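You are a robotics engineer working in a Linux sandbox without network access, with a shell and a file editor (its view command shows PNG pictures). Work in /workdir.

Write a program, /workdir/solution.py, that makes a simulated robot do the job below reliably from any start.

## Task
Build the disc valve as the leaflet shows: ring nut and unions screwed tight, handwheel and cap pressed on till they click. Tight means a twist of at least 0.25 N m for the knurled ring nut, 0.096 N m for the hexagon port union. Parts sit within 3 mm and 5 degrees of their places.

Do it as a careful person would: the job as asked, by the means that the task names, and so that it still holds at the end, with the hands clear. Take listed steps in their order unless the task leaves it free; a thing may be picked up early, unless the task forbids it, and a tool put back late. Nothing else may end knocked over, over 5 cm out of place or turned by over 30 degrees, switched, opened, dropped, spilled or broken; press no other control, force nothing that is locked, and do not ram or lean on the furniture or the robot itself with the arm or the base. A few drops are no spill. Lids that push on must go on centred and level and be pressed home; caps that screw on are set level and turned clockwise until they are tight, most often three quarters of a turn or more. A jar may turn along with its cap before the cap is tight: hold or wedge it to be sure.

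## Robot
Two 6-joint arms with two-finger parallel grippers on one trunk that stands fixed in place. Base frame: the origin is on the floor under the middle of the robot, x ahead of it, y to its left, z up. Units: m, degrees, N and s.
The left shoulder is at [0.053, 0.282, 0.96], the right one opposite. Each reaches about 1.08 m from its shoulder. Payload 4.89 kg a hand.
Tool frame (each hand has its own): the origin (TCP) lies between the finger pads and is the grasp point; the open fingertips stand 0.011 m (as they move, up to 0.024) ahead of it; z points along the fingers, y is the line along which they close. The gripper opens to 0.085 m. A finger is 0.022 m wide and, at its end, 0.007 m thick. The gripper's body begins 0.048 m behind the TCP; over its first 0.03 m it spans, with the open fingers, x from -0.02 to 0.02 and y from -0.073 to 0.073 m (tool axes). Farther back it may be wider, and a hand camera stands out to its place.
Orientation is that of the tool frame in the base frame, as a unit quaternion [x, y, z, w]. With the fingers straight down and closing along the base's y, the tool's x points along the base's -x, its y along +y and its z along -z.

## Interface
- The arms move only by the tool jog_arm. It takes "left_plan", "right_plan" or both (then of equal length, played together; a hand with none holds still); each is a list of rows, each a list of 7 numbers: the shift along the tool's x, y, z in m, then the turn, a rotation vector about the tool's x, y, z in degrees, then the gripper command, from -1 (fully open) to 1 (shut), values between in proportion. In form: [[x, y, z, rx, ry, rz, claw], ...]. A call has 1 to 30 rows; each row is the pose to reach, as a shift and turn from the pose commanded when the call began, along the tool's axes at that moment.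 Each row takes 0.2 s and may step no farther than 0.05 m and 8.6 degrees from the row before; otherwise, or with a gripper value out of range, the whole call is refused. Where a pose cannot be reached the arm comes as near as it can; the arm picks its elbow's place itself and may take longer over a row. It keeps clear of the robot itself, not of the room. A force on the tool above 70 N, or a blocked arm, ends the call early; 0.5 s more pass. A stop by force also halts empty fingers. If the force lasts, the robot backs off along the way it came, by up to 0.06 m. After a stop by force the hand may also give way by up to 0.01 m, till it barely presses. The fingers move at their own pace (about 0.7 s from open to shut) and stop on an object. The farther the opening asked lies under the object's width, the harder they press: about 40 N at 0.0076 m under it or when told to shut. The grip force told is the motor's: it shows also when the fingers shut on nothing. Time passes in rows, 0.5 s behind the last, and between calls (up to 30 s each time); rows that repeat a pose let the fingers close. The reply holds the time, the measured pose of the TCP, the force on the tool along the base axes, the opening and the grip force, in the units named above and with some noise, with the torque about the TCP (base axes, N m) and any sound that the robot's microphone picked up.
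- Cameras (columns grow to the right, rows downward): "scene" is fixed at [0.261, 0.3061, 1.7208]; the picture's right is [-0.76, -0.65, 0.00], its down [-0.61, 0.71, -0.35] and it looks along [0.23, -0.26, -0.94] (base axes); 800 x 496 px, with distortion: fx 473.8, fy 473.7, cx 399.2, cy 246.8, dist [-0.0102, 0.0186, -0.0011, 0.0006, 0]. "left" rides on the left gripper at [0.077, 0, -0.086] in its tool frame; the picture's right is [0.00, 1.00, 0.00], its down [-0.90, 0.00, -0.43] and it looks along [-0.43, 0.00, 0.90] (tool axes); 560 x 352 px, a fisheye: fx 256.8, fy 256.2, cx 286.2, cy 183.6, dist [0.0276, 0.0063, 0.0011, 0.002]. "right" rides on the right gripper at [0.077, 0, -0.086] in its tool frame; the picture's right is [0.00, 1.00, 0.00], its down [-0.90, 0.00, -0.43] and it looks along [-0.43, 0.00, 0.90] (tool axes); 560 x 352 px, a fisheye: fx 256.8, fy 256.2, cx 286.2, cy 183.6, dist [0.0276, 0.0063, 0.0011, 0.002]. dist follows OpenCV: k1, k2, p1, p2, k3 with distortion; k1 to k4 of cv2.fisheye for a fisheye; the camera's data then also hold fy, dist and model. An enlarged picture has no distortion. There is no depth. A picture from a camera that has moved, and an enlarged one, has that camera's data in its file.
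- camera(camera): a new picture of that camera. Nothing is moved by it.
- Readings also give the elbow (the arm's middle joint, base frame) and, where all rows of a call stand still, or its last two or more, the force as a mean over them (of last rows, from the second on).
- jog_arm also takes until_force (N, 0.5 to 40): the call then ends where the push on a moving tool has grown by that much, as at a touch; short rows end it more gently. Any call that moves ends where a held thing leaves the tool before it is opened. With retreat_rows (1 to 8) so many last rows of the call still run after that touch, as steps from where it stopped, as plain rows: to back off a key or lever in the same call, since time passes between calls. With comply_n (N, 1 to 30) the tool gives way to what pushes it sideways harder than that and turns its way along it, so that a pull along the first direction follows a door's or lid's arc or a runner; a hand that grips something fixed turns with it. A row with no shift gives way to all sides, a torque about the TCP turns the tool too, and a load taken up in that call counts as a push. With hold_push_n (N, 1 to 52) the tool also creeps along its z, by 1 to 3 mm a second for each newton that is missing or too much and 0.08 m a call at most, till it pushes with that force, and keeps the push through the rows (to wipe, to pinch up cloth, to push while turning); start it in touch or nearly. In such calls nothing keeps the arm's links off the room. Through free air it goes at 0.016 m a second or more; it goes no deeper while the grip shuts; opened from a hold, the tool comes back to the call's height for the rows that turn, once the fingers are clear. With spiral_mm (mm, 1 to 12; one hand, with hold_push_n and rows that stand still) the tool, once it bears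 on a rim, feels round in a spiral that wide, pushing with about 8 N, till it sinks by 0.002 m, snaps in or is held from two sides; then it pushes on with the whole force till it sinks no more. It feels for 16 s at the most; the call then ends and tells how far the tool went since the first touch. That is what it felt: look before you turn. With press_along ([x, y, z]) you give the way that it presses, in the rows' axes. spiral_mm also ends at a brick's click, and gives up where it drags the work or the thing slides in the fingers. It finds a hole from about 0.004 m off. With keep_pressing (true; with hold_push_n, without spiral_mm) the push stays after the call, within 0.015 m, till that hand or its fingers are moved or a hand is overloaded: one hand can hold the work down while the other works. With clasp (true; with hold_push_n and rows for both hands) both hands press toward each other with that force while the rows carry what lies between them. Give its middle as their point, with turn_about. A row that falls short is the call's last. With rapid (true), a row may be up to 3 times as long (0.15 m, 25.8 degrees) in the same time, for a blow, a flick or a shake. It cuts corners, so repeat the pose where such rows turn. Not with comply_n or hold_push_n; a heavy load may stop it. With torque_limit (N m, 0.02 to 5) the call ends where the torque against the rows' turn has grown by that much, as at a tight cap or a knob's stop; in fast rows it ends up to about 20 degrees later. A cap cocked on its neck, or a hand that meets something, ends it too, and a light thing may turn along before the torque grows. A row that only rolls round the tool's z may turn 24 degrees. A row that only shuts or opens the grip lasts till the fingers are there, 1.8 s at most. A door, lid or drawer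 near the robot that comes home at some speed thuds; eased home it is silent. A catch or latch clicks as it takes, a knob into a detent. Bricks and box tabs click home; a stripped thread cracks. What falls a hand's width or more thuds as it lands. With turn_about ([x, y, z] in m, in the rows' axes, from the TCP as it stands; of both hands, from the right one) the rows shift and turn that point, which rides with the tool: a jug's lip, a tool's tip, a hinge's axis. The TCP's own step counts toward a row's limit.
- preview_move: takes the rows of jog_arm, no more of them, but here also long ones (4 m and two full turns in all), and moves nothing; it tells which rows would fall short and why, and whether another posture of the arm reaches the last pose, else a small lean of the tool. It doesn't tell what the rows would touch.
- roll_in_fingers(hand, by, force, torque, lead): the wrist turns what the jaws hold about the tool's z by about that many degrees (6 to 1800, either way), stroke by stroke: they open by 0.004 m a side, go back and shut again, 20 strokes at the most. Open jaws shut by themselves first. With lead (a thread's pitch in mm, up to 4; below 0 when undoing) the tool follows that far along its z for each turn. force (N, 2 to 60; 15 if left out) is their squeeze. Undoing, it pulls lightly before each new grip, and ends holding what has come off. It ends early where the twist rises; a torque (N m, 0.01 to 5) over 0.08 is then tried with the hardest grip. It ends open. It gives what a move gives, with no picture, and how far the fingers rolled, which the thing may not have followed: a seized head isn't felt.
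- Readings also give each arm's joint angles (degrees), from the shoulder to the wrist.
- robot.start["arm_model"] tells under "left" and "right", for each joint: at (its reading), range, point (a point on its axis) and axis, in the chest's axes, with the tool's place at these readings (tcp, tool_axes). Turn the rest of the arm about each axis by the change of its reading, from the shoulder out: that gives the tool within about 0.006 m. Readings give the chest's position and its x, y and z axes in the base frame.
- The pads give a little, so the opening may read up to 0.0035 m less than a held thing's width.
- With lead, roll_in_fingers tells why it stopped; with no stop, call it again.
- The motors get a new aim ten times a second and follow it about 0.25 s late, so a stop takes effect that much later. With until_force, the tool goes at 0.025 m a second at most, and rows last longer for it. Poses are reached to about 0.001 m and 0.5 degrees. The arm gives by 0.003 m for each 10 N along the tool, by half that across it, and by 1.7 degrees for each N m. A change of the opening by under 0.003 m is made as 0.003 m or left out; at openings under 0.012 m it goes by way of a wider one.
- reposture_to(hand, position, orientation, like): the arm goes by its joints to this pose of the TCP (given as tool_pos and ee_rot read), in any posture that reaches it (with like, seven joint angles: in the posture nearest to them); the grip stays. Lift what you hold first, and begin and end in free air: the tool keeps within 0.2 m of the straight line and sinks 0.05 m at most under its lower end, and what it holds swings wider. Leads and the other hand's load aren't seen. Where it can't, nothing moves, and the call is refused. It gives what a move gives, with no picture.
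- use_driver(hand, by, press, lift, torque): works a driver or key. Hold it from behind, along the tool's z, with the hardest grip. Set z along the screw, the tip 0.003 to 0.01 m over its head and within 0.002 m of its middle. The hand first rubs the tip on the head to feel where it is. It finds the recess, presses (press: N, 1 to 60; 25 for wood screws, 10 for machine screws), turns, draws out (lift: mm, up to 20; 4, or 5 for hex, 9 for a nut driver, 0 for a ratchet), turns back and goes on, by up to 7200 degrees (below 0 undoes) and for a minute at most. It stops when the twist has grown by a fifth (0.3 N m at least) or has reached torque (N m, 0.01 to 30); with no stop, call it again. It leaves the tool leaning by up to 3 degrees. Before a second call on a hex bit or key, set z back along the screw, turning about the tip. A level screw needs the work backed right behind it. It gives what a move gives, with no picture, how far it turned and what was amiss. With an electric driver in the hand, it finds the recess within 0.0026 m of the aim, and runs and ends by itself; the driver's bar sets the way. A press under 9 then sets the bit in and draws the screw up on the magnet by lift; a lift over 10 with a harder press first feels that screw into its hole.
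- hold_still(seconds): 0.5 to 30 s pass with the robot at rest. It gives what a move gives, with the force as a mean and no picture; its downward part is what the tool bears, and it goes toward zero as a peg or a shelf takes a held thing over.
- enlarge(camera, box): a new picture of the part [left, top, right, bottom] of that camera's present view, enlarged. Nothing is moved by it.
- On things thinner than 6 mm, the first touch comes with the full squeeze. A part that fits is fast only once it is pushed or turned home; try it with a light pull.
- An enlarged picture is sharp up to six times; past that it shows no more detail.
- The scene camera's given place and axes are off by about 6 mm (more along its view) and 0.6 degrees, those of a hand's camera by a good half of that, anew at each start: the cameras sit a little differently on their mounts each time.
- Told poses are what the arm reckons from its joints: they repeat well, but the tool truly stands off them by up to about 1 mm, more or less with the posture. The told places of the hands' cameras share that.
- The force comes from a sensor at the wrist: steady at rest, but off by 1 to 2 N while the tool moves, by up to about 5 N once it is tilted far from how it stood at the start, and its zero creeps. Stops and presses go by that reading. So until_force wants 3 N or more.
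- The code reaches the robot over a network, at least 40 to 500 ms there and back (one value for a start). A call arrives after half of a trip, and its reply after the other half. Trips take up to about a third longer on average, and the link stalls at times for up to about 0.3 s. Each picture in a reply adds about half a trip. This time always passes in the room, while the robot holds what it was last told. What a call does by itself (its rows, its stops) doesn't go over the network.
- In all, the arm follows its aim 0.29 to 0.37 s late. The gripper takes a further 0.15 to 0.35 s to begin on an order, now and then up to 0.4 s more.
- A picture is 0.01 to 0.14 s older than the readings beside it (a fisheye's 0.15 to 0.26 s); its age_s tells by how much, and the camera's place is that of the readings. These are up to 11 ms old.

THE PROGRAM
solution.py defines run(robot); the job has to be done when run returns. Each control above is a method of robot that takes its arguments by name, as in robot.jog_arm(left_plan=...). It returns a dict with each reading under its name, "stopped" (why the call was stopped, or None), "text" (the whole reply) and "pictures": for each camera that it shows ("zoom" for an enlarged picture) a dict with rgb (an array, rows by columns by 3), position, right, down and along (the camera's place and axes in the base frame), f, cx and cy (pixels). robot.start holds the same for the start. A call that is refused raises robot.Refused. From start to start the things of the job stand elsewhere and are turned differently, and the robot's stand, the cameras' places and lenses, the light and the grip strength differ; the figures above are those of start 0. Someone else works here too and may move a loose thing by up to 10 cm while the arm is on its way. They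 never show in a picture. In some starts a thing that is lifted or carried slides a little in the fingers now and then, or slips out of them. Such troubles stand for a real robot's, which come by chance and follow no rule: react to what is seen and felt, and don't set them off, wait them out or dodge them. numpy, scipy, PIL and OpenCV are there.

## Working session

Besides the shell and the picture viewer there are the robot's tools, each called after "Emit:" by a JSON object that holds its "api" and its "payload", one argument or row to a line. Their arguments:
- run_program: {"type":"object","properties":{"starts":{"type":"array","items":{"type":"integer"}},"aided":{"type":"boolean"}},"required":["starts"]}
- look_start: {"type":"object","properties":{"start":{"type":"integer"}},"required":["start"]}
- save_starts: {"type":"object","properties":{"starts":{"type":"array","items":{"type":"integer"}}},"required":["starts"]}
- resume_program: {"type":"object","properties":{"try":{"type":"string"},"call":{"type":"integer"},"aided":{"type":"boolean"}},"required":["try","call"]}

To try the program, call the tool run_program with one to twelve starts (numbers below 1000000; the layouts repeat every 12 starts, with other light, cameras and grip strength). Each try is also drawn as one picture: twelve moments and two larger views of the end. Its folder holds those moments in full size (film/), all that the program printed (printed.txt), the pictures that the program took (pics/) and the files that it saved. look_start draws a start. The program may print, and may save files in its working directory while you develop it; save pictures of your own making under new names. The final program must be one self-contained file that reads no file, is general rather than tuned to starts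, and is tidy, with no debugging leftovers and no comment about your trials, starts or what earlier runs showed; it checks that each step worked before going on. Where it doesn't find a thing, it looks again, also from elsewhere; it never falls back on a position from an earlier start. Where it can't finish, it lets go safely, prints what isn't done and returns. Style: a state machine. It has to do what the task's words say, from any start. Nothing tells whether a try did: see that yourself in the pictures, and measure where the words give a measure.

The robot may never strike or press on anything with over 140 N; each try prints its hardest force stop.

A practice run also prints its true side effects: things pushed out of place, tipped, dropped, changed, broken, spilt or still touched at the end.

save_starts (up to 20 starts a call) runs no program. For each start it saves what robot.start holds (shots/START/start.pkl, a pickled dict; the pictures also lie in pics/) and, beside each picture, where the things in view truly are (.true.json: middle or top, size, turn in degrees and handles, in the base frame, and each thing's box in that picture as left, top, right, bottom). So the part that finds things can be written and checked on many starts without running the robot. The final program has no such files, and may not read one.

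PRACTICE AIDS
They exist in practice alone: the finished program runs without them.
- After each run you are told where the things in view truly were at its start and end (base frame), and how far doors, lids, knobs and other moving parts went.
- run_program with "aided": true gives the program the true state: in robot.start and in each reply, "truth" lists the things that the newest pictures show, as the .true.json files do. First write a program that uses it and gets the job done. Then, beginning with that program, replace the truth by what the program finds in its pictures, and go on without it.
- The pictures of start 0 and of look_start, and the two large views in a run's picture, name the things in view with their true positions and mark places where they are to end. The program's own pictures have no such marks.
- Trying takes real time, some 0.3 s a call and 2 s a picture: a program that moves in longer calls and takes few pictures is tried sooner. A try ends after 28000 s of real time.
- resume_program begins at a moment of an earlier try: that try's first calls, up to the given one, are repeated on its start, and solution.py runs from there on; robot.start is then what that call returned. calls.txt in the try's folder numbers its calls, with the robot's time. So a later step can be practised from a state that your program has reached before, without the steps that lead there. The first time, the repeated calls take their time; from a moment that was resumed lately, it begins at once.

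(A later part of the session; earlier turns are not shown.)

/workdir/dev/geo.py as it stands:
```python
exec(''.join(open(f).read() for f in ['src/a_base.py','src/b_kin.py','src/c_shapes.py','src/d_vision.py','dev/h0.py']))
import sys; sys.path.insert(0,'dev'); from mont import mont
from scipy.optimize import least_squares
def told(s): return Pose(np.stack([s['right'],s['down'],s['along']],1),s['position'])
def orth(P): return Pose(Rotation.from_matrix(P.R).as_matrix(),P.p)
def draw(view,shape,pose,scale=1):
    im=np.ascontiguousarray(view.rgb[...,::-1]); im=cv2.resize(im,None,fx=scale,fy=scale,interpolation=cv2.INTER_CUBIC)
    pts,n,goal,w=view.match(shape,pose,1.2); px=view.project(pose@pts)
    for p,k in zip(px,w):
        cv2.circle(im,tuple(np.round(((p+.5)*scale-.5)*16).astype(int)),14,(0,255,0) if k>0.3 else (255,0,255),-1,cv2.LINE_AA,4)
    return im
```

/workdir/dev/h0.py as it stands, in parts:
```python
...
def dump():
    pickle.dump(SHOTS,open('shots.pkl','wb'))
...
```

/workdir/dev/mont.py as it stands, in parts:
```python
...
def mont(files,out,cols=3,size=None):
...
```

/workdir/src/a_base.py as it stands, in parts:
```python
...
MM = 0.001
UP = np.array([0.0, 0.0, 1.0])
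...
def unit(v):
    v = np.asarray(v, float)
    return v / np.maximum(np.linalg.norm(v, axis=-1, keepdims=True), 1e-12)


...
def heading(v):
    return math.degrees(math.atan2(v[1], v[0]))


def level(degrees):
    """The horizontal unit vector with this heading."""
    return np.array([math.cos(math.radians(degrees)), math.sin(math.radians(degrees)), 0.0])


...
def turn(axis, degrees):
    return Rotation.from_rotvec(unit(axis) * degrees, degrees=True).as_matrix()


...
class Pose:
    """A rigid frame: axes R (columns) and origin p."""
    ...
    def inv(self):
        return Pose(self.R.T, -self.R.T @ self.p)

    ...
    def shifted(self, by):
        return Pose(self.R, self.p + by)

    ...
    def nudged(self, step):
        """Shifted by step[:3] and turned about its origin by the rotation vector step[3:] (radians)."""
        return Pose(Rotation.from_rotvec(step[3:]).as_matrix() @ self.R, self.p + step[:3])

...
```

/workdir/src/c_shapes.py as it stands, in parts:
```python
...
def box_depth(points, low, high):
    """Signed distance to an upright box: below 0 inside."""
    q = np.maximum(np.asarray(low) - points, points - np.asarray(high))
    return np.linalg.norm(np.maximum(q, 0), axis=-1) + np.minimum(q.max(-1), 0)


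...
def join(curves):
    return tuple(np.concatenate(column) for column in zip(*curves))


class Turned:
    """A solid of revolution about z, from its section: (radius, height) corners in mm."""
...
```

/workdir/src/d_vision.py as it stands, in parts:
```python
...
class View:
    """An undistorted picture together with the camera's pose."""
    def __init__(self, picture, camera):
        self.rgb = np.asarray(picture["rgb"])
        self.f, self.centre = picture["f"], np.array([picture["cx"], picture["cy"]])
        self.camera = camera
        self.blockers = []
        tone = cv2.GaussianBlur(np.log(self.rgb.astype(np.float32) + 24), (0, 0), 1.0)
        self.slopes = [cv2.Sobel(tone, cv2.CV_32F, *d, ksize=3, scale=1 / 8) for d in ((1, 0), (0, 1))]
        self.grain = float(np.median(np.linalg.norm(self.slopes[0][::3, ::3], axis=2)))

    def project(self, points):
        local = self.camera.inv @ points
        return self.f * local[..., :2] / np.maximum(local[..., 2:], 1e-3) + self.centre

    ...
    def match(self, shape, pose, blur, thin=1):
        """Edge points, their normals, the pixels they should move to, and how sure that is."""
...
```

View /workdir/dev/a.png

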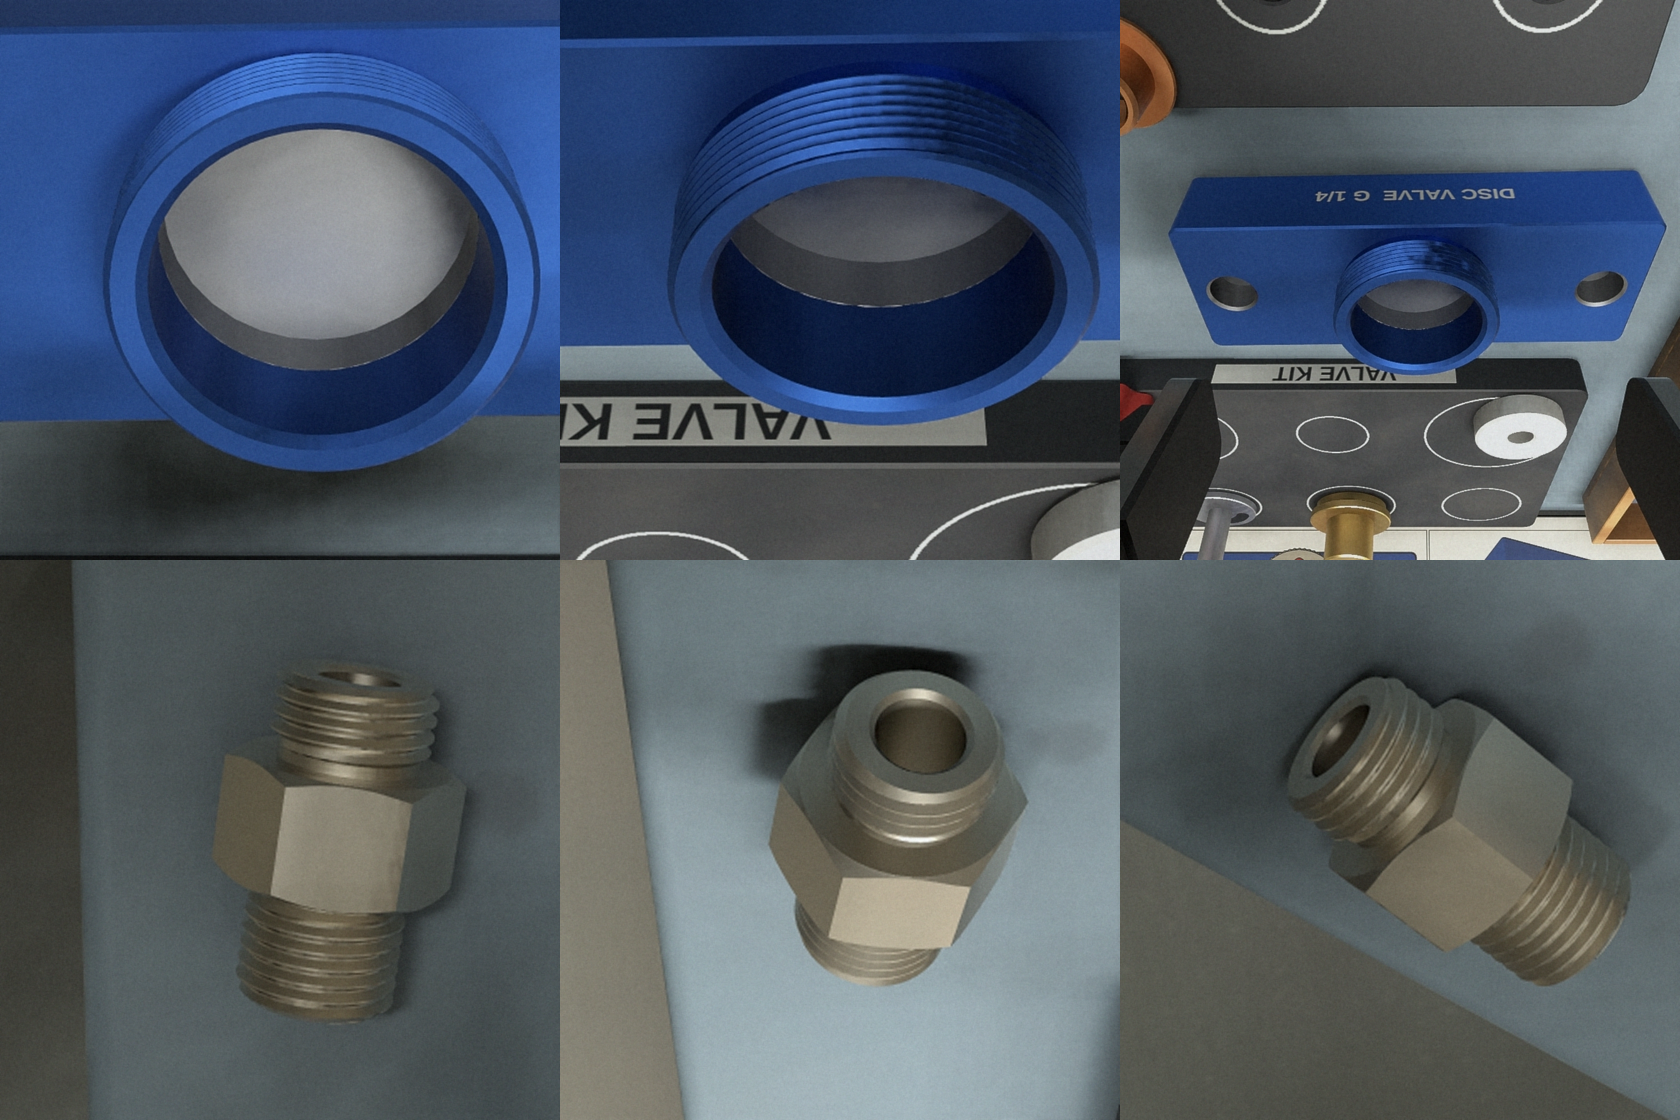

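```bash
cd /workdir; cat >> dev/geo.py <<'EOF'
def rrect(a,b,r,z):
    pts=[]
    for k,(sx,sy) in enumerate(((1,1),(-1,1),(-1,-1),(1,-1))):
        for t in np.linspace(0,90,5): pts.append(np.array([sx*(a-r),sy*(b-r),z])+r*level(90*k+t))
    return pts
class BodyG:
    """params in mm"""
    names=['a','b','h','ch','ro','ri','ri2','top','ro2','zo2','zi2','px','pr','pr2','pz2','zl','zf']
    def __init__(s,v):
        s.v=v; a,b,h,ch,ro,ri,ri2,top,ro2,zo2,zi2,px,pr,pr2,pz2,zl,zf=np.array(v)*MM
        s.size=0.04
        def ln(p,q,n):
            t=np.linspace(0,1,n)[:,None]; p=np.array(p);q=np.array(q); return p+t*(q-p),np.tile(unit(q-p),(n,1))
        def cir(r,z,n,x=0):
            t=np.linspace(0,2*np.pi,n,endpoint=False); return np.stack([x+r*np.cos(t),r*np.sin(t),z+0*t],1),np.stack([-np.sin(t),np.cos(t),0*t],1)
        c=[]
        for sg in (-1,1):
            for (aa,bb,z) in ((a-ch,b-ch,h),(a,b,h-ch),(a,b,ch)):
                c+=[ln([-.06,sg*bb,z],[.06,sg*bb,z],40),ln([sg*aa,-.02,z],[sg*aa,.02,z],14)]
            c+=[cir(pr,h,24,sg*px),cir(pr2,pz2,24,sg*px)]
        c+=[cir(ro,top,60),cir(ri,top,60),cir(ro2,zo2,60),cir(ri2,zi2,60),cir(ri2,zl,40),cir(ri2,zf,40)]
        s.c=join(c); s.g=(a,b,h,ro2,ri2,top,px,pr2,zf)
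    def edges(s,eye): return s.c
    def distance(s,p):
        a,b,h,ro,ri,top,px,pr,zf=s.g
        r=np.hypot(p[...,0],p[...,1]); z=p[...,2]
        d=np.minimum(box_depth(p,[-a,-b,0],[a,b,h])+0.3*MM,np.maximum(r-ro,np.maximum(z-top,-z))+0.3*MM)
        d=np.maximum(d,-np.maximum(r-ri,zf-z))
        return np.maximum(d,-np.maximum(np.hypot(abs(p[...,0])-px,p[...,1])-pr,0.012-z))
def bundle(make,v0,groups,mount,blurs,free_mount=False,free_v=True,cam_slack=0.0002,prior=1.0,verbose=True,lens=None):
    """groups: list of [pose,[shots]]"""
    v=np.array(v0,float); views=[[View(s,orth(told(s))@mount) for s in g[1]] for g in groups]
    nv=sum(len(x) for x in views); slack=np.zeros((nv,3))
    for blur in blurs:
        sh=make(v); data=[]; k=0
        for g,vs in zip(groups,views):
            for s,vw in zip(g[1],vs):
                vw.camera=(orth(told(s))@mount).shifted(slack[k]); k+=1
                if 'blockers' in s: vw.blockers=s['blockers']
                eye=g[0].inv@vw.camera.p
                allp=sh.edges(eye)[0]; pts,n,goal,w=vw.match(sh,g[0],blur)
                idx=[np.argmin(((allp-p)**2).sum(1)) for p in pts]
                data.append((idx,n,goal,w,eye,len(allp)))
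        G=len(groups)
        def unpack(x): return v+x[:len(v)]*free_v,[g[0].nudged(x[len(v)+6*i:len(v)+6*i+6]*[MM,MM,MM,.01,.01,.01]) for i,g in enumerate(groups)],mount.nudged(x[len(v)+6*G:len(v)+6*G+6]*[MM,MM,MM,.01,.01,.01]*free_mount),slack+x[len(v)+6*G+6:].reshape(-1,3)*MM
        def res(x):
            vv,ps,m,sl=unpack(x); sh=make(vv); out=[]; k=0
            for g,vs,P in zip(groups,views,ps):
                for s,vw in zip(g[1],vs):
                    idx,n,goal,w,eye,N=data[k]; vw.camera=(orth(told(s))@m).shifted(sl[k]); k+=1
                    allp=sh.edges(eye)[0]; assert len(allp)==N
                    out.append(w*((vw.project(P@allp[idx])-goal)*n).sum(1)/blur*0.5)
            return np.concatenate(out+[x*0.02,(vv-v0)*prior*free_v,sl.ravel()/cam_slack])
        x=np.zeros(len(v)+6*G+6+3*nv); r0=res(x)
        J=np.stack([(res(x+1e-3*e)-r0)/1e-3 for e in np.eye(len(x))],1)
        x=np.linalg.lstsq(J,-r0,rcond=None)[0]
        v,ps,mount,slack=unpack(x)
        for g,P in zip(groups,ps): g[0]=P
    k=0
    for g,vs in zip(groups,views):
        for s,vw in zip(g[1],vs): vw.camera=(orth(told(s))@mount).shifted(slack[k]); k+=1
    if verbose: print('score',[round(float(d[3].mean()),2) for d in data],'slack mm',(slack*1000).round(2).tolist())
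    return v,mount,views
EOF
cat > dev/g2.py <<'EOF'
exec(open('dev/geo.py').read())
S=pickle.load(open('runs/009_start0/shots.pkl','rb'))
v0=[66,25,24,0.6,21.5,19,18.2,38,22.3,37.2,37,54,7.3,6.6,23.3,23,16]
g=[[Pose(turn(UP,-134),[0.514,0.05,0.74]),[s for s in S[:17] if s['tag']=='body']]]
v,m,views=bundle(BodyG,v0,g,Pose(),[10,10,8,6,5,4],True,False,prior=0.3)
v,m,views=bundle(BodyG,v0,g,m,[4,3,3,2,2],True,True,prior=0.3)
g[0][1]=S[:17]
v,m,views=bundle(BodyG,v,g,m,[4,3,2,2,1.5,1.5,1.2,1,1],True,True,prior=0.3)
print(dict(zip(BodyG.names,v.round(2).tolist()))); print(m.p*1000,Rotation.from_matrix(m.R).as_rotvec(degrees=True)); print(g[0][0].p,g[0][0].R)
pickle.dump((m.R,m.p),open('dev/mount0.pkl','wb'))
mont([draw(views[0][i],BodyG(v),g[0][0],1.5) for i in (1,8,0,7)],'dev/a.png',2)
EOF
time python3 dev/g2.py
```

```text
score [0.82, 0.77, 0.79, 0.83, 0.75, 0.82, 0.8, 0.89, 0.81, 0.84, 0.78] slack mm [[0.02, -0.03, -0.01], [-0.05, 0.02, -0.01], [0.06, -0.07, -0.02], [-0.06, -0.01, 0.04], [-0.04, -0.03, 0.02], [0.08, 0.04, -0.02], [-0.06, -0.06, 0.01], [0.06, 0.03, -0.03], [-0.01, 0.13, 0.09], [-0.04, -0.04, -0.02], [0.05, 0.02, -0.05]]
score [0.8, 0.73, 0.75, 0.78, 0.69, 0.77, 0.74, 0.83, 0.74, 0.82, 0.68] slack mm [[0.06, -0.06, -0.0], [0.06, 0.04, -0.04], [0.07, -0.05, 0.05], [-0.13, 0.02, 0.15], [0.0, -0.07, -0.0], [0.1, 0.07, -0.08], [-0.1, -0.11, 0.05], [0.07, 0.08, 0.01], [-0.01, 0.09, 0.13], [-0.19, 0.03, -0.07], [0.08, -0.02, -0.2]]
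score [0.76, 0.73, 0.61, 0.69, 0.72, 0.66, 0.71, 0.73, 0.71, 0.8, 0.81, 0.67, 0.65, 0.79, 0.72, 0.6, 0.5] slack mm [[0.19, -0.17, -0.24], [0.07, -0.14, 0.01], [-0.03, 0.09, -0.01], [0.04, -0.06, 0.1], [-0.18, 0.02, 0.23], [-0.06, -0.1, -0.04], [0.11, 0.08, -0.01], [-0.13, -0.13, -0.04], [-0.14, -0.15, -0.12], [0.07, 0.12, 0.19], [0.04, 0.11, 0.21], [0.0, 0.22, 0.14], [-0.03, 0.14, 0.16], [-0.03, -0.07, -0.16], [-0.21, -0.1, -0.02], [0.13, 0.1, -0.18], [0.18, 0.03, -0.2]]
{'a': 65.68, 'b': 24.56, 'h': 24.73, 'ch': 0.02, 'ro': 22.21, 'ri': 19.52, 'ri2': 18.31, 'top': 38.71, 'ro2': 22.21, 'zo2': 38.71, 'zi2': 37.47, 'px': 54.18, 'pr': 7.44, 'pr2': 7.43, 'pz2': 24.76, 'zl': 24.04, 'zf': 16.61}
[-3.5997 -0.3826  3.356 ] [-0.3458 -0.2403  0.0752]
[0.5143 0.0489 0.7394] [[-0.6948  0.7192 -0.0007]
 [-0.7192 -0.6948  0.0013]
 [ 0.0004  0.0014  1.    ]]
real	0m8.219s
user	0m10.237s
sys	0m0.333s
```

View /workdir/dev/a.png

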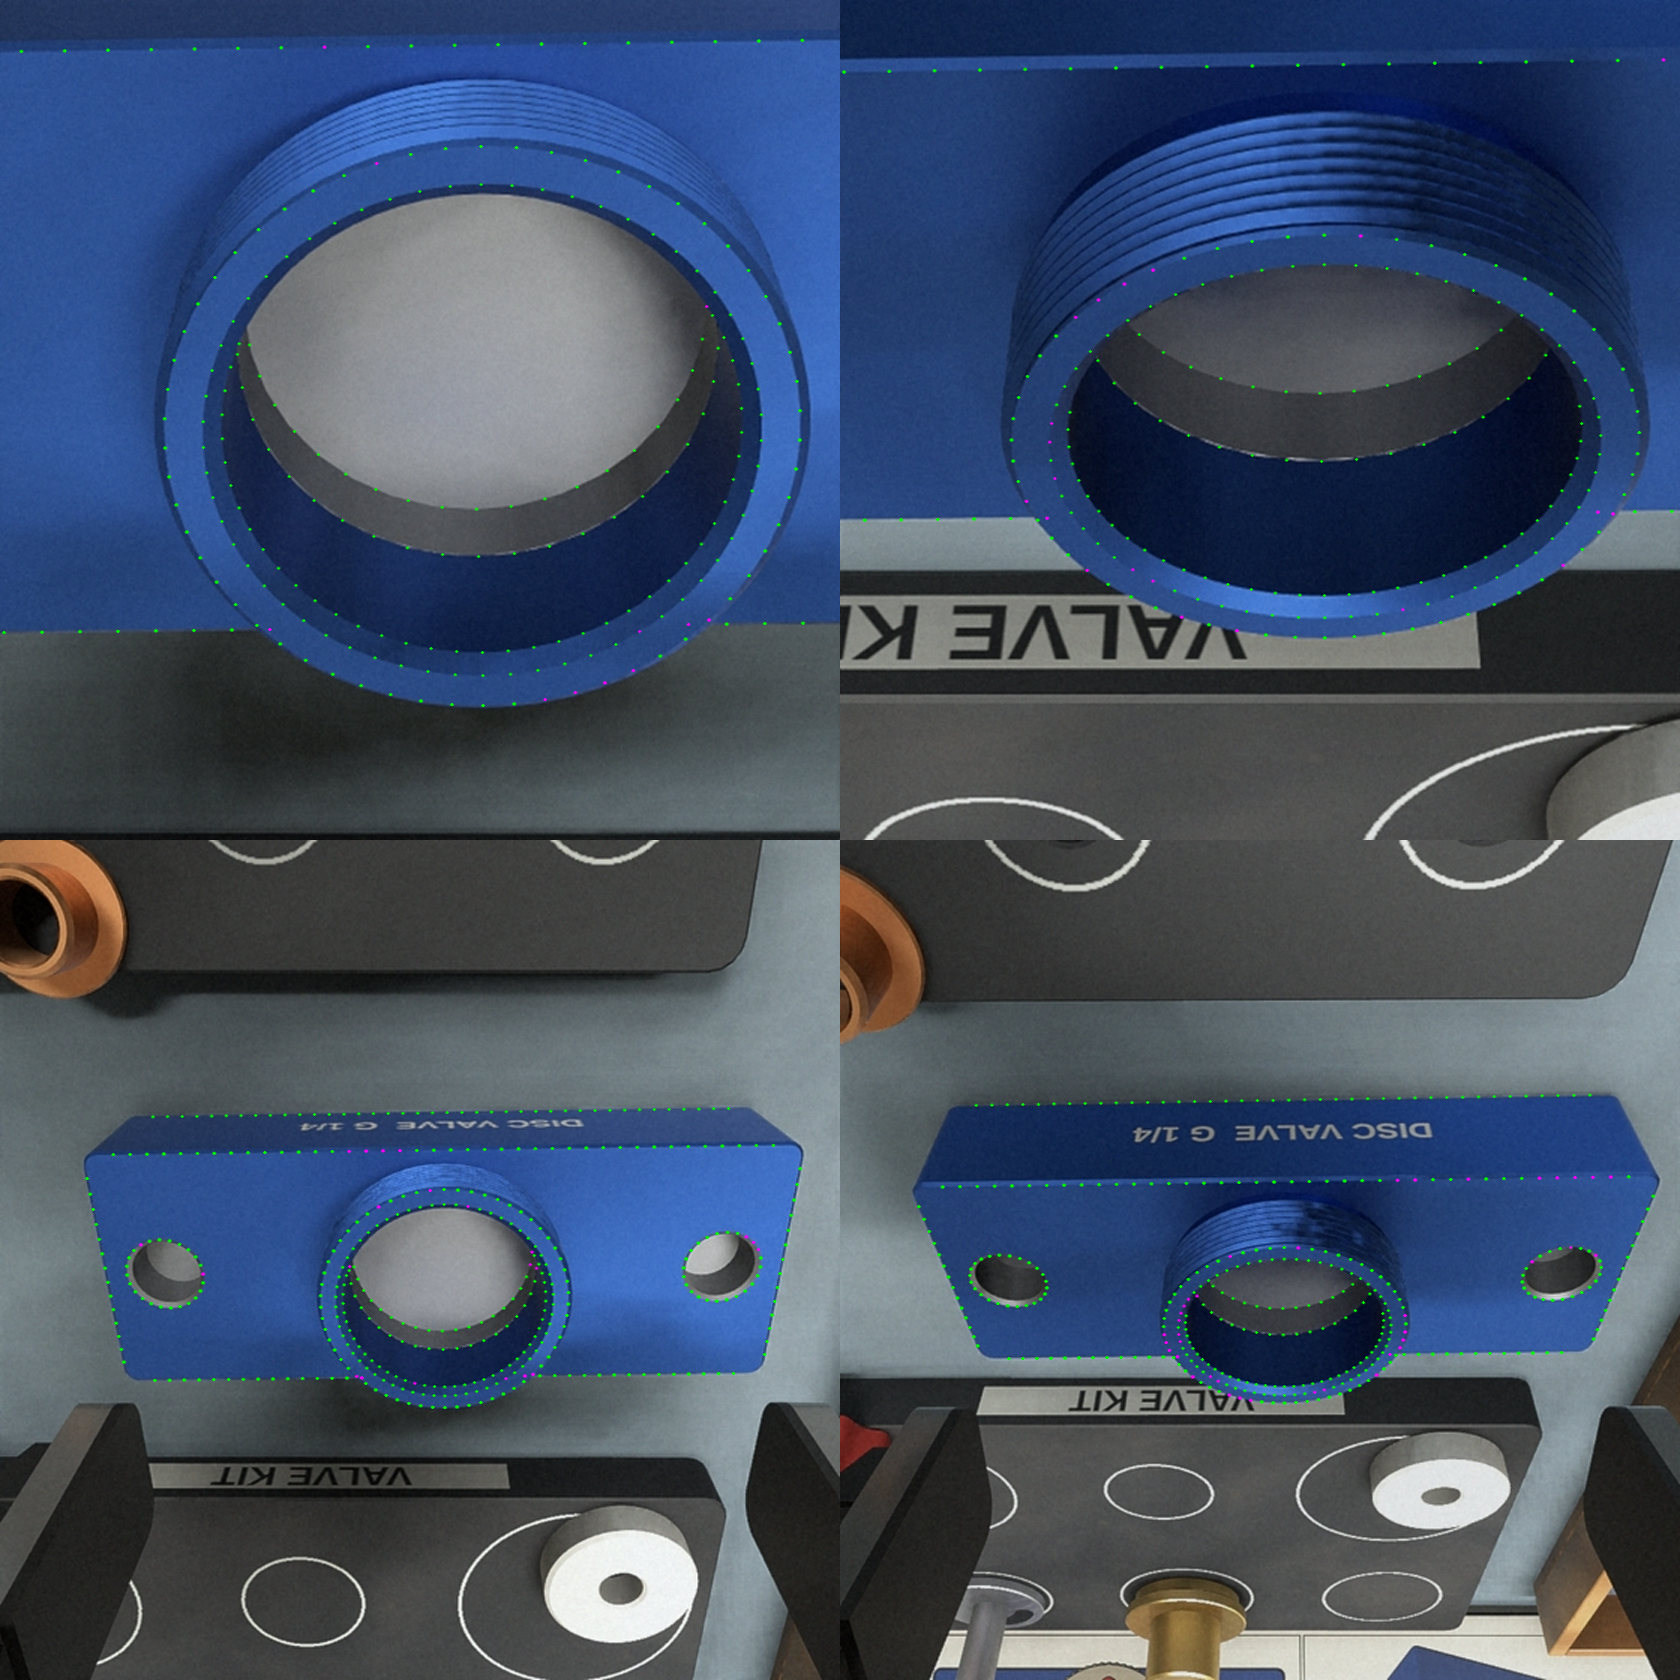

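```bash
cd /workdir; cat > dev/g3.py <<'EOF'
exec(open('dev/geo.py').read())
S=pickle.load(open('runs/009_start0/shots.pkl','rb'))
m=Pose(*pickle.load(open('dev/mount0.pkl','rb')))
v0=[66.2,25.1,24,0.6,22.2,19.5,18.3,38,22.8,37.4,36.8,54.15,7.42,6.7,23.3,23.3,16]
for fs in (1.0,0.995,1.005):
    T=[dict(s,f=s['f']*fs) for s in S[:17]]
    g=[[Pose(turn(UP,-134),[0.5143,0.0489,0.7401]),T]]
    v,m1,views=bundle(BodyG,v0,g,m,[3,3,2,2,1.5,1.5],True,False,prior=0.3,verbose=False)
    v,m1,views=bundle(BodyG,v0,g,m1,[1.2,1,1,1,1,1,1],True,True,prior=0.3)
    print(fs,dict(zip(BodyG.names,v.round(2).tolist()))); print(m1.p*1000,Rotation.from_matrix(m1.R).as_rotvec(degrees=True)); print(g[0][0].p,g[0][0].z)
    if fs==1: pickle.dump((m1.R,m1.p),open('dev/mount1.pkl','wb'))
EOF
time python3 dev/g3.py
```

```text
score [0.72, 0.68, 0.64, 0.68, 0.7, 0.67, 0.74, 0.74, 0.67, 0.77, 0.83, 0.66, 0.67, 0.72, 0.64, 0.68, 0.62] slack mm [[0.09, -0.09, -0.07], [0.03, -0.12, 0.02], [-0.02, 0.01, 0.03], [0.07, -0.07, 0.04], [-0.16, 0.04, 0.19], [-0.02, -0.11, -0.02], [0.09, 0.09, -0.08], [-0.13, -0.14, -0.05], [-0.14, -0.15, -0.15], [0.07, 0.13, 0.02], [-0.01, 0.16, 0.14], [-0.07, 0.24, 0.2], [-0.02, 0.18, 0.13], [-0.03, -0.1, -0.03], [-0.13, -0.16, -0.01], [0.15, 0.05, -0.17], [0.21, 0.05, -0.18]]
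1.0 {'a': 66.05, 'b': 25.04, 'h': 24.07, 'ch': 0.61, 'ro': 22.13, 'ri': 19.46, 'ri2': 18.26, 'top': 38.08, 'ro2': 22.92, 'zo2': 37.38, 'zi2': 36.82, 'px': 54.02, 'pr': 7.43, 'pr2': 6.64, 'pz2': 23.16, 'zl': 23.44, 'zf': 16.02}
[-3.5294 -0.131   3.7928] [-0.2804 -0.254   0.1319]
[0.5143 0.049  0.7401] [-0.0002  0.0006  1.    ]
score [0.72, 0.68, 0.64, 0.68, 0.7, 0.67, 0.74, 0.74, 0.68, 0.76, 0.83, 0.66, 0.66, 0.72, 0.63, 0.68, 0.62] slack mm [[0.09, -0.09, -0.08], [0.03, -0.11, 0.02], [-0.03, 0.01, 0.03], [0.05, -0.07, 0.04], [-0.16, 0.04, 0.18], [-0.01, -0.09, -0.02], [0.1, 0.11, -0.09], [-0.12, -0.15, -0.05], [-0.14, -0.15, -0.17], [0.07, 0.13, 0.01], [-0.01, 0.16, 0.15], [-0.1, 0.23, 0.21], [-0.01, 0.19, 0.13], [-0.0, -0.13, -0.03], [-0.11, -0.19, 0.0], [0.16, 0.08, -0.15], [0.2, 0.04, -0.17]]
0.995 {'a': 66.37, 'b': 25.17, 'h': 24.22, 'ch': 0.61, 'ro': 22.24, 'ri': 19.55, 'ri2': 18.35, 'top': 38.28, 'ro2': 23.03, 'zo2': 37.59, 'zi2': 37.01, 'px': 54.29, 'pr': 7.47, 'pr2': 6.67, 'pz2': 23.31, 'zl': 23.56, 'zf': 16.1}
[-3.5584 -0.0596  3.7229] [-0.2592 -0.2515  0.1228]
[0.5143 0.049  0.74  ] [-0.0001  0.0005  1.    ]
score [0.72, 0.68, 0.64, 0.68, 0.7, 0.67, 0.74, 0.74, 0.67, 0.77, 0.83, 0.67, 0.67, 0.72, 0.64, 0.67, 0.61] slack mm [[0.09, -0.09, -0.06], [0.04, -0.13, 0.02], [0.01, 0.02, 0.02], [0.09, -0.06, 0.05], [-0.15, 0.03, 0.19], [-0.03, -0.13, -0.02], [0.09, 0.08, -0.08], [-0.14, -0.13, -0.04], [-0.15, -0.14, -0.14], [0.07, 0.12, 0.03], [-0.01, 0.15, 0.14], [-0.05, 0.25, 0.18], [-0.02, 0.17, 0.14], [-0.05, -0.07, -0.04], [-0.15, -0.14, -0.02], [0.13, 0.03, -0.19], [0.23, 0.05, -0.18]]
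1.005 {'a': 65.74, 'b': 24.91, 'h': 23.92, 'ch': 0.6, 'ro': 22.03, 'ri': 19.37, 'ri2': 18.17, 'top': 37.88, 'ro2': 22.82, 'zo2': 37.16, 'zi2': 36.63, 'px': 53.75, 'pr': 7.39, 'pr2': 6.61, 'pz2': 23.02, 'zl': 23.31, 'zf': 15.93}
[-3.5081 -0.2061  3.8484] [-0.303  -0.2541  0.1388]
[0.5143 0.0489 0.7401] [-0.0002  0.0007  1.    ]
real	0m17.514s
user	0m21.776s
sys	0m0.300s
```

```bash
cd /workdir; cat >> dev/geo.py <<'EOF'
class LatheG:
    cache={}
    def __init__(s,sec,unseen=()):
        s.sec=np.array(sec,float)*MM; s.size=math.hypot(*s.sec.max(0)); s.unseen=unseen; s._T=None
    def edges(s,eye):
        c=[]; t=np.linspace(0,2*np.pi,48,endpoint=False)
        for k,(r,z) in enumerate(s.sec):
            if r>0 and k not in s.unseen: c.append((np.stack([r*np.cos(t),r*np.sin(t),z+0*t],1),np.stack([-np.sin(t),np.cos(t),0*t],1)))
        for a,b in zip(s.sec,np.roll(s.sec,-1,0)):
            if a[0]==b[0]>0 and b[1]>a[1]:
                sp=math.degrees(math.acos(min(1,a[0]/math.hypot(*eye[:2]))))
                for sg in (-1,1):
                    c.append((a[0]*level(heading(eye)+sg*sp)+np.outer(np.linspace(a[1],b[1],8)[1:-1],UP),np.tile(UP,(6,1))))
        return join(c)
    def distance(s,p):
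        if s._T is None: s._T=Turned(s.sec/MM)
        return s._T.distance(p)
DEF={
'seat':(dict(R=17.8,H=10,c=.7,r=5,ci=.7),lambda R,H,c,r,ci:[(r+ci,0),(R-c,0),(R,c),(R,H-c),(R-c,H),(r+ci,H),(r,H-ci),(r,ci)],[0.604,0.021,0.756]),
'spindle':(dict(rp=4.6,cp=.9,z1=8,R=17.8,c=.6,z2=12,rs=6,z3=54,cs=.7,rt=4.6,H=66,ct=.9),lambda rp,cp,z1,R,c,z2,rs,z3,cs,rt,H,ct:[(0,0),(rp-cp,0),(rp,cp),(rp,z1),(R-c,z1),(R,z1+c),(R,z2-c),(R-c,z2),(rs,z2),(rs,z3-cs),(rs-cs,z3),(rt,z3),(rt,H-ct),(rt-ct,H),(0,H)],[0.566,-0.141,0.748]),
'bearing':(dict(R=13,c=.4,z1=2,rs=8.5,cs=.7,H=14,r=6.3,ci=.7),lambda R,c,z1,rs,cs,H,r,ci:[(r+ci,0),(R-c,0),(R,c),(R,z1-c),(R-c,z1),(rs,z1),(rs,H-cs),(rs-cs,H),(r+ci,H),(r,H-ci),(r,ci)],[0.423,0.047,0.756]),
'bonnet':(dict(r0=17.8,c0=.8,z1=5,R=20.5,c=.6,z2=9,rs=12,cs=.8,H=29,r=6.3,ci=.5,rb=8.8,cb=.8,zb=13),lambda r0,c0,z1,R,c,z2,rs,cs,H,r,ci,rb,cb,zb:[(rb+cb,0),(r0-c0,0),(r0,c0),(r0,z1),(R-c,z1),(R,z1+c),(R,z2-c),(R-c,z2),(rs,z2),(rs,H-cs),(rs-cs,H),(r+ci,H),(r,H-ci),(r,zb),(rb,zb),(rb,cb)],[0.614,-0.093,0.756]),
'nut':(dict(R=26.8,H=14,r=13.6,ci=.6,zl=11,rb=23.1,cb=.8),lambda R,H,r,ci,zl,rb,cb:[(rb+cb,0),(R,0),(R,H),(r+ci,H),(r,H-ci),(r,zl),(rb,zl),(rb,cb)],[0.363,0.124,0.74]),
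'wheel':(dict(H=18.5,rr=10.3,cr=.8,zr=12,r=4.6,cb=.8),lambda H,rr,cr,zr,r,cb:[(r+cb,0),(18.5,0),(18.5,H),(rr+cr,H),(rr,H-cr),(rr,zr),(r,zr),(r,cb)],[0.484,-0.091,0.756]),
'cap':(dict(r0=10,c0=.8,z1=6,R=12,c=1,H=15,c1=.3),lambda r0,c0,z1,R,c,H,c1:[(0,0),(r0-c0,0),(r0,c0),(r0,z1),(R-c1,z1),(R,z1+c1),(R,H-c),(R-c,H),(0,H)],[0.474,0.213,0.74]),
}
def xysearch(shape,pose,views,axes,rng,step,blur=3):
    best=(-1,pose)
    import itertools
    for d in itertools.product(*[np.arange(-r,r+1e-9,step) for r in rng]):
        P=pose.shifted(np.array(d)@axes*MM); sc=np.mean(np.concatenate([v.match(shape,P,blur,3)[3] for v in views]))
        if sc>best[0]: best=(sc,P)
    return best[1]
EOF
cat > dev/g4.py <<'EOF'
exec(open('dev/geo.py').read())
S=pickle.load(open('runs/009_start0/shots.pkl','rb'))
m=Pose(*pickle.load(open('dev/mount1.pkl','rb')))
ims=[];out={}
for name,(d,f,p) in DEF.items():
    v0=list(d.values()); make=lambda v:LatheG(f(*v),(1,2) if name=='wheel' else ())
    g=[[Pose(None,np.array(p)+[0.0003,-0.001,0]),[s for s in S if s['tag']==name]]]
    v,_,views=bundle(make,v0,g,m,[10,8,6,4,3],False,False,verbose=False)
    v,_,views=bundle(make,v0,g,m,[3,2.5,2,2,1.5,1.5,1.2,1.2,1,1],False,True,prior=0.7)
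    print(name,dict(zip(d,v.round(2).tolist())),g[0][0].p,g[0][0].z)
    out[name]=v
    ims+=[draw(views[0][1],make(v),g[0][0])]
pickle.dump(out,open('dev/dims1.pkl','wb'))
mont(ims,'dev/a.png',4)
EOF
time python3 dev/g4.py
```

```text
score [0.8, 0.72, 0.72, 0.77] slack mm [[0.26, 0.21, -0.01], [-0.18, -0.13, 0.01], [-0.06, -0.04, -0.03], [-0.02, -0.04, 0.02]]
seat {'R': 18.05, 'H': 10.07, 'c': 1.03, 'r': 5.19, 'ci': 0.84} [0.6037 0.0205 0.7562] [0.0001 0.0013 1.    ]
score [0.57, 0.66, 0.6, 0.59] slack mm [[-0.08, 0.1, -0.05], [-0.11, -0.09, 0.04], [0.18, -0.06, 0.03], [0.01, 0.04, -0.02]]
spindle {'rp': 4.6, 'cp': 0.9, 'z1': 8.67, 'R': 18.01, 'c': 0.0, 'z2': 11.49, 'rs': 6.04, 'z3': 53.87, 'cs': 0.89, 'rt': 4.54, 'H': 65.97, 'ct': 1.02} [ 0.5656 -0.1421  0.7484] [-0.      0.0008  1.    ]
score [0.75, 0.73, 0.57, 0.71] slack mm [[-0.05, 0.03, 0.03], [-0.03, -0.07, -0.05], [-0.01, 0.06, -0.05], [0.09, -0.03, 0.07]]
bearing {'R': 13.0, 'c': 0.41, 'z1': 2.03, 'rs': 8.5, 'cs': 0.81, 'H': 14.02, 'r': 6.18, 'ci': 0.51} [0.4224 0.0463 0.7564] [-0.0008  0.0012  1.    ]
score [0.67, 0.7, 0.68, 0.73] slack mm [[-0.07, 0.11, -0.03], [0.02, 0.04, -0.04], [-0.03, -0.03, 0.12], [0.08, -0.12, -0.05]]
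bonnet {'r0': 18.1, 'c0': 0.41, 'z1': 4.77, 'R': 20.55, 'c': 0.41, 'z2': 8.85, 'rs': 12.04, 'cs': 0.81, 'H': 28.88, 'r': 6.25, 'ci': 0.53, 'rb': 8.67, 'cb': 0.74, 'zb': 12.83} [ 0.6137 -0.0942  0.7567] [0.    0.001 1.   ]
score [0.82, 0.72, 0.64, 0.74] slack mm [[-0.02, 0.11, -0.04], [-0.09, -0.16, 0.02], [0.01, 0.11, -0.03], [0.1, -0.07, 0.05]]
nut {'R': 26.22, 'H': 14.65, 'r': 13.35, 'ci': 0.81, 'zl': 10.35, 'rb': 24.26, 'cb': 0.34} [0.3626 0.1229 0.7396] [-0.0007  0.0004  1.    ]
score [0.82, 0.64, 0.59, 0.68] slack mm [[-0.04, 0.12, -0.09], [-0.02, -0.01, 0.03], [0.02, -0.02, 0.02], [0.03, -0.1, 0.04]]
wheel {'H': 18.07, 'rr': 10.16, 'cr': 0.83, 'zr': 12.06, 'r': 4.64, 'cb': 0.04} [ 0.4836 -0.0913  0.7573] [-0.001   0.0013  1.    ]
score [0.81, 0.64, 0.7, 0.64] slack mm [[-0.04, 0.03, 0.02], [0.09, 0.04, -0.09], [-0.03, -0.04, 0.1], [-0.03, -0.03, -0.02]]
cap {'r0': 10.0, 'c0': 0.01, 'z1': 5.12, 'R': 12.04, 'c': 1.06, 'H': 14.29, 'c1': 0.0} [0.474  0.2125 0.7408] [-0.0035  0.0036  1.    ]
real	0m8.653s
user	0m16.425s
sys	0m0.135s
```

View /workdir/dev/a.png

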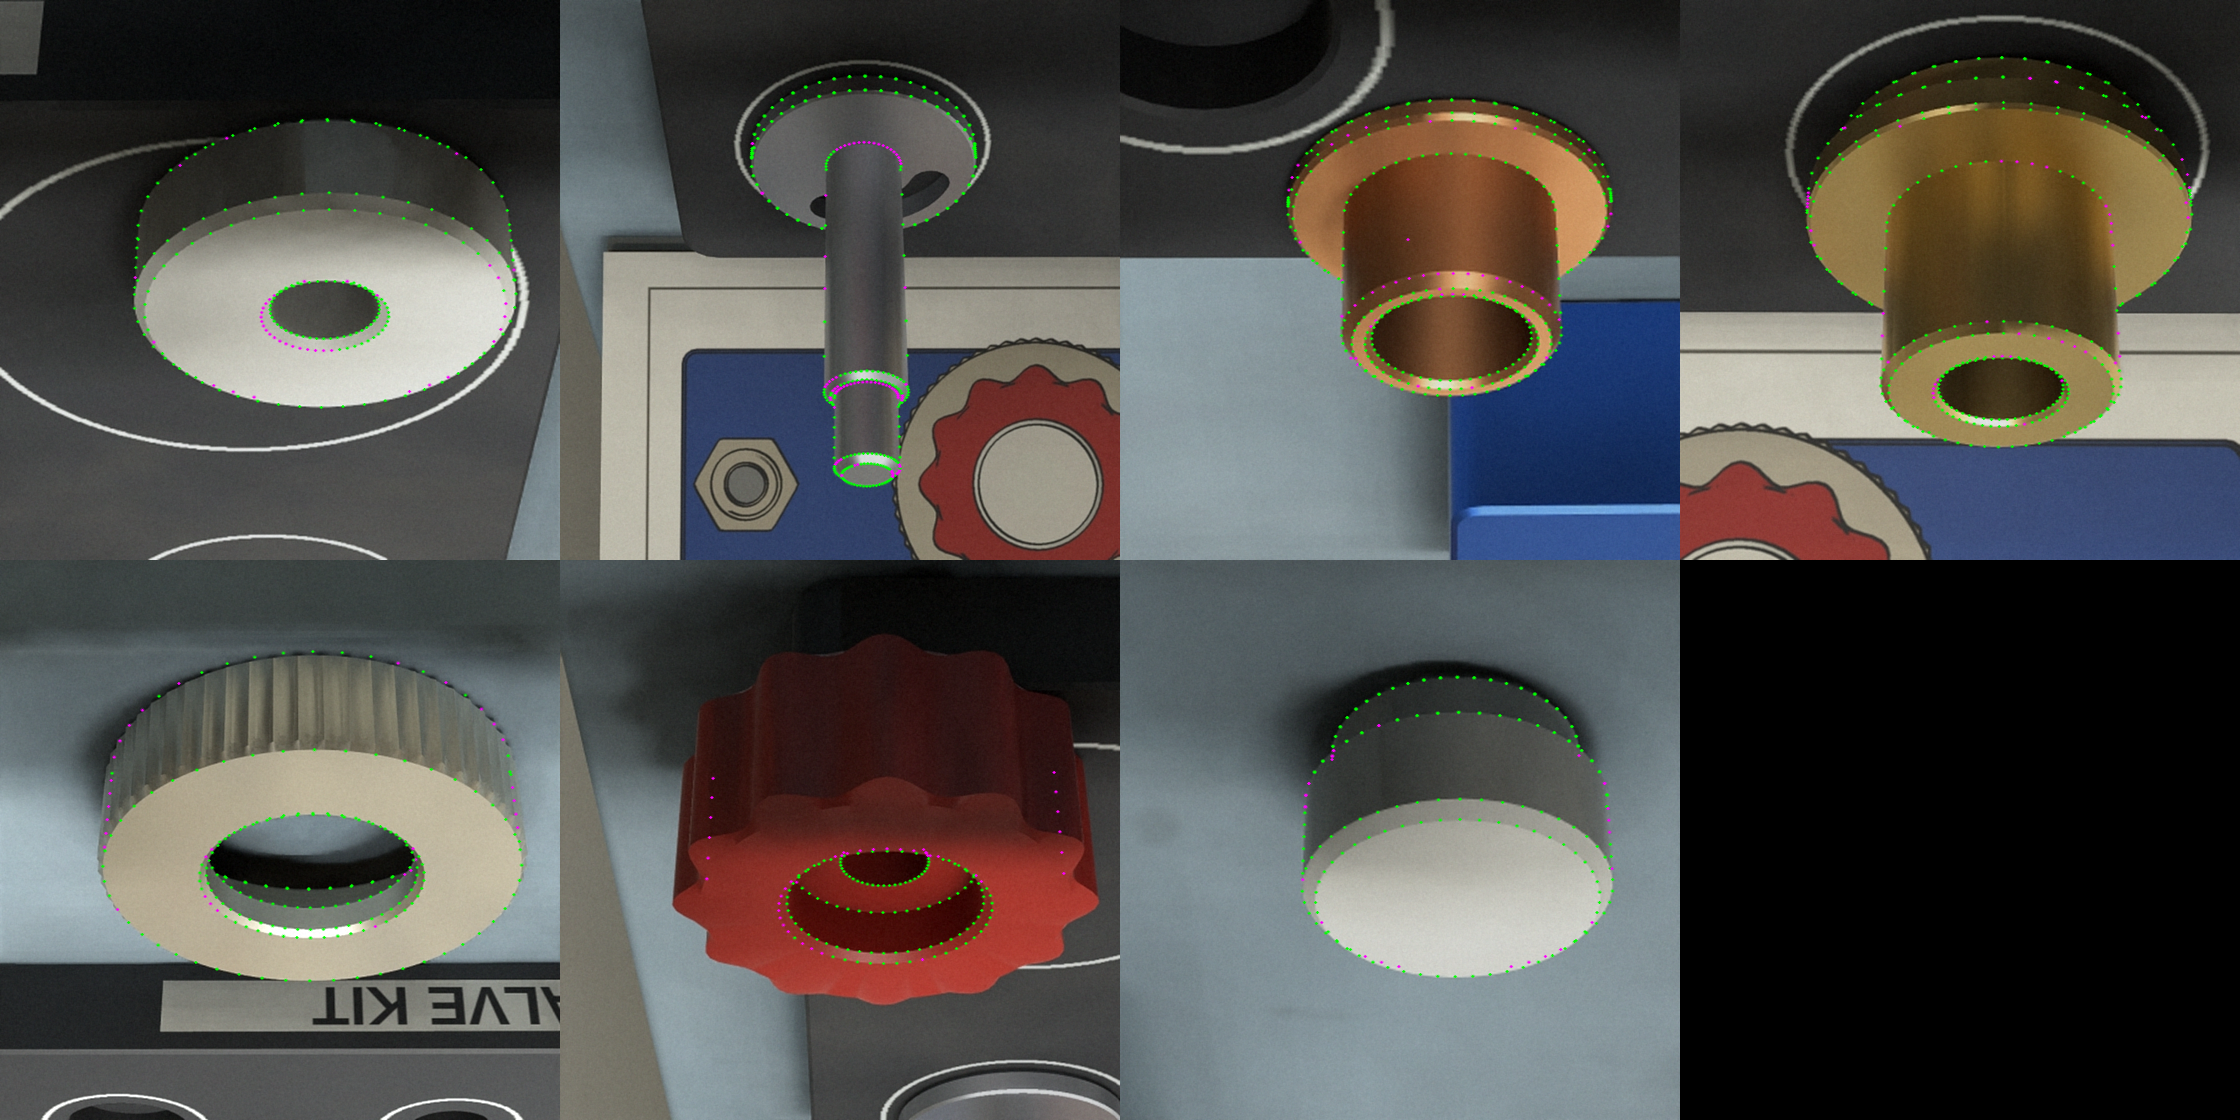

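```bash
cd /workdir; cat > dev/g5.py <<'EOF'
exec(open('dev/geo.py').read())
S=pickle.load(open('runs/009_start0/shots.pkl','rb'))
m=Pose(*pickle.load(open('dev/mount1.pkl','rb')))
V={'spindle':dict(rp=5,cp=.8,z1=8,R=18,c=.6,z2=12,rs=6,z3=54,cs=.8,rt=4.5,H=66,ct=1),
'bearing':dict(R=13,c=.4,z1=2,rs=8.5,cs=.8,H=14,r=6.2,ci=.5),
'bonnet':dict(r0=18,c0=.8,z1=5,R=20.5,c=.4,z2=9,rs=12,cs=.8,H=29,r=6.25,ci=.5,rb=8.8,cb=.6,zb=13),
'nut':dict(R=26.3,H=14,r=13.35,ci=.8,zl=10,rb=23.1,cb=.8),
'wheel':dict(H=18.5,rr=10.15,cr=.8,zr=12.5,r=4.6,cb=.8),
'cap':dict(r0=10,c0=.8,z1=6,R=12,c=1,H=15,c1=.3)}
ims=[]
for name,d in V.items():
    f=DEF[name][1]; v0=list(d.values()); make=lambda v:LatheG(f(*v),(1,2) if name=='wheel' else ())
    g=[]
    for s,lean in zip([s for s in S if s['tag']=='side_'+name],(0,30,65)):
        R=turn([1,0,0],-lean); P=Pose(R,s['P']-R[:,2]*d['H']*MM/2)
        vw=View(s,orth(told(s))); ax=vw.camera.R.T[:2]
        P=xysearch(make(v0),P,[vw],ax,(5,5),0.7,4)
        g.append([P,[s]])
    v,_,views=bundle(make,v0,g,Pose(),[4,3,3,2,2,2],False,False,verbose=False)
    fix=np.array([30 if k in('R','rs') and name!='nut' or (name=='nut' and k=='r') or (name=='wheel' and k=='r') else 0.7 for k in d])
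    v,_,views=bundle(make,v0,g,Pose(),[2,1.5,1.5,1.2,1,1,1],False,True,prior=fix)
    print(name,dict(zip(d,v.round(2).tolist())))
    ims+=[draw(views[i][0],make(v),g[i][0]) for i in range(3)]
mont(ims,'dev/a.png',6,350)
EOF
time python3 dev/g5.py
```

```text
score [0.52, 0.45, 0.46] slack mm [[-0.0, 0.0, -0.0], [0.0, 0.0, -0.0], [0.0, 0.0, -0.0]]
spindle {'rp': 5.02, 'cp': 1.01, 'z1': 8.01, 'R': 18.0, 'c': 0.76, 'z2': 12.27, 'rs': 6.0, 'z3': 54.11, 'cs': 1.04, 'rt': 4.47, 'H': 66.14, 'ct': 1.03}
score [0.49, 0.57, 0.58] slack mm [[-0.0, -0.0, 0.0], [0.0, 0.0, 0.0], [0.0, 0.0, -0.0]]
bearing {'R': 13.0, 'c': 0.37, 'z1': 2.19, 'rs': 8.5, 'cs': 1.24, 'H': 14.44, 'r': 6.16, 'ci': 1.02}
score [0.56, 0.59, 0.51] slack mm [[0.0, 0.0, 0.0], [0.0, -0.0, -0.0], [0.0, -0.0, -0.0]]
bonnet {'r0': 17.98, 'c0': 0.98, 'z1': 5.32, 'R': 20.5, 'c': 0.41, 'z2': 9.46, 'rs': 12.0, 'cs': 0.8, 'H': 29.51, 'r': 6.29, 'ci': 0.46, 'rb': 8.71, 'cb': 1.02, 'zb': 13.28}
score [0.34, 0.48, 0.44] slack mm [[0.0, 0.0, 0.0], [0.0, 0.0, 0.0], [0.0, 0.0, -0.0]]
nut {'R': 26.29, 'H': 14.11, 'r': 13.35, 'ci': 0.83, 'zl': 9.77, 'rb': 23.08, 'cb': 0.8}
score [0.28, 0.48, 0.47] slack mm [[-0.0, -0.0, -0.0], [-0.0, -0.0, 0.0], [-0.0, -0.0, 0.0]]
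wheel {'H': 18.5, 'rr': 10.15, 'cr': 0.8, 'zr': 12.6, 'r': 4.6, 'cb': 1.0}
score [0.46, 0.37, 0.5] slack mm [[0.0, -0.0, -0.0], [0.0, -0.0, -0.0], [0.0, 0.0, -0.0]]
cap {'r0': 10.04, 'c0': 0.81, 'z1': 5.72, 'R': 12.0, 'c': 0.61, 'H': 14.77, 'c1': -0.0}
real	0m9.162s
user	0m14.708s
sys	0m0.133s
```

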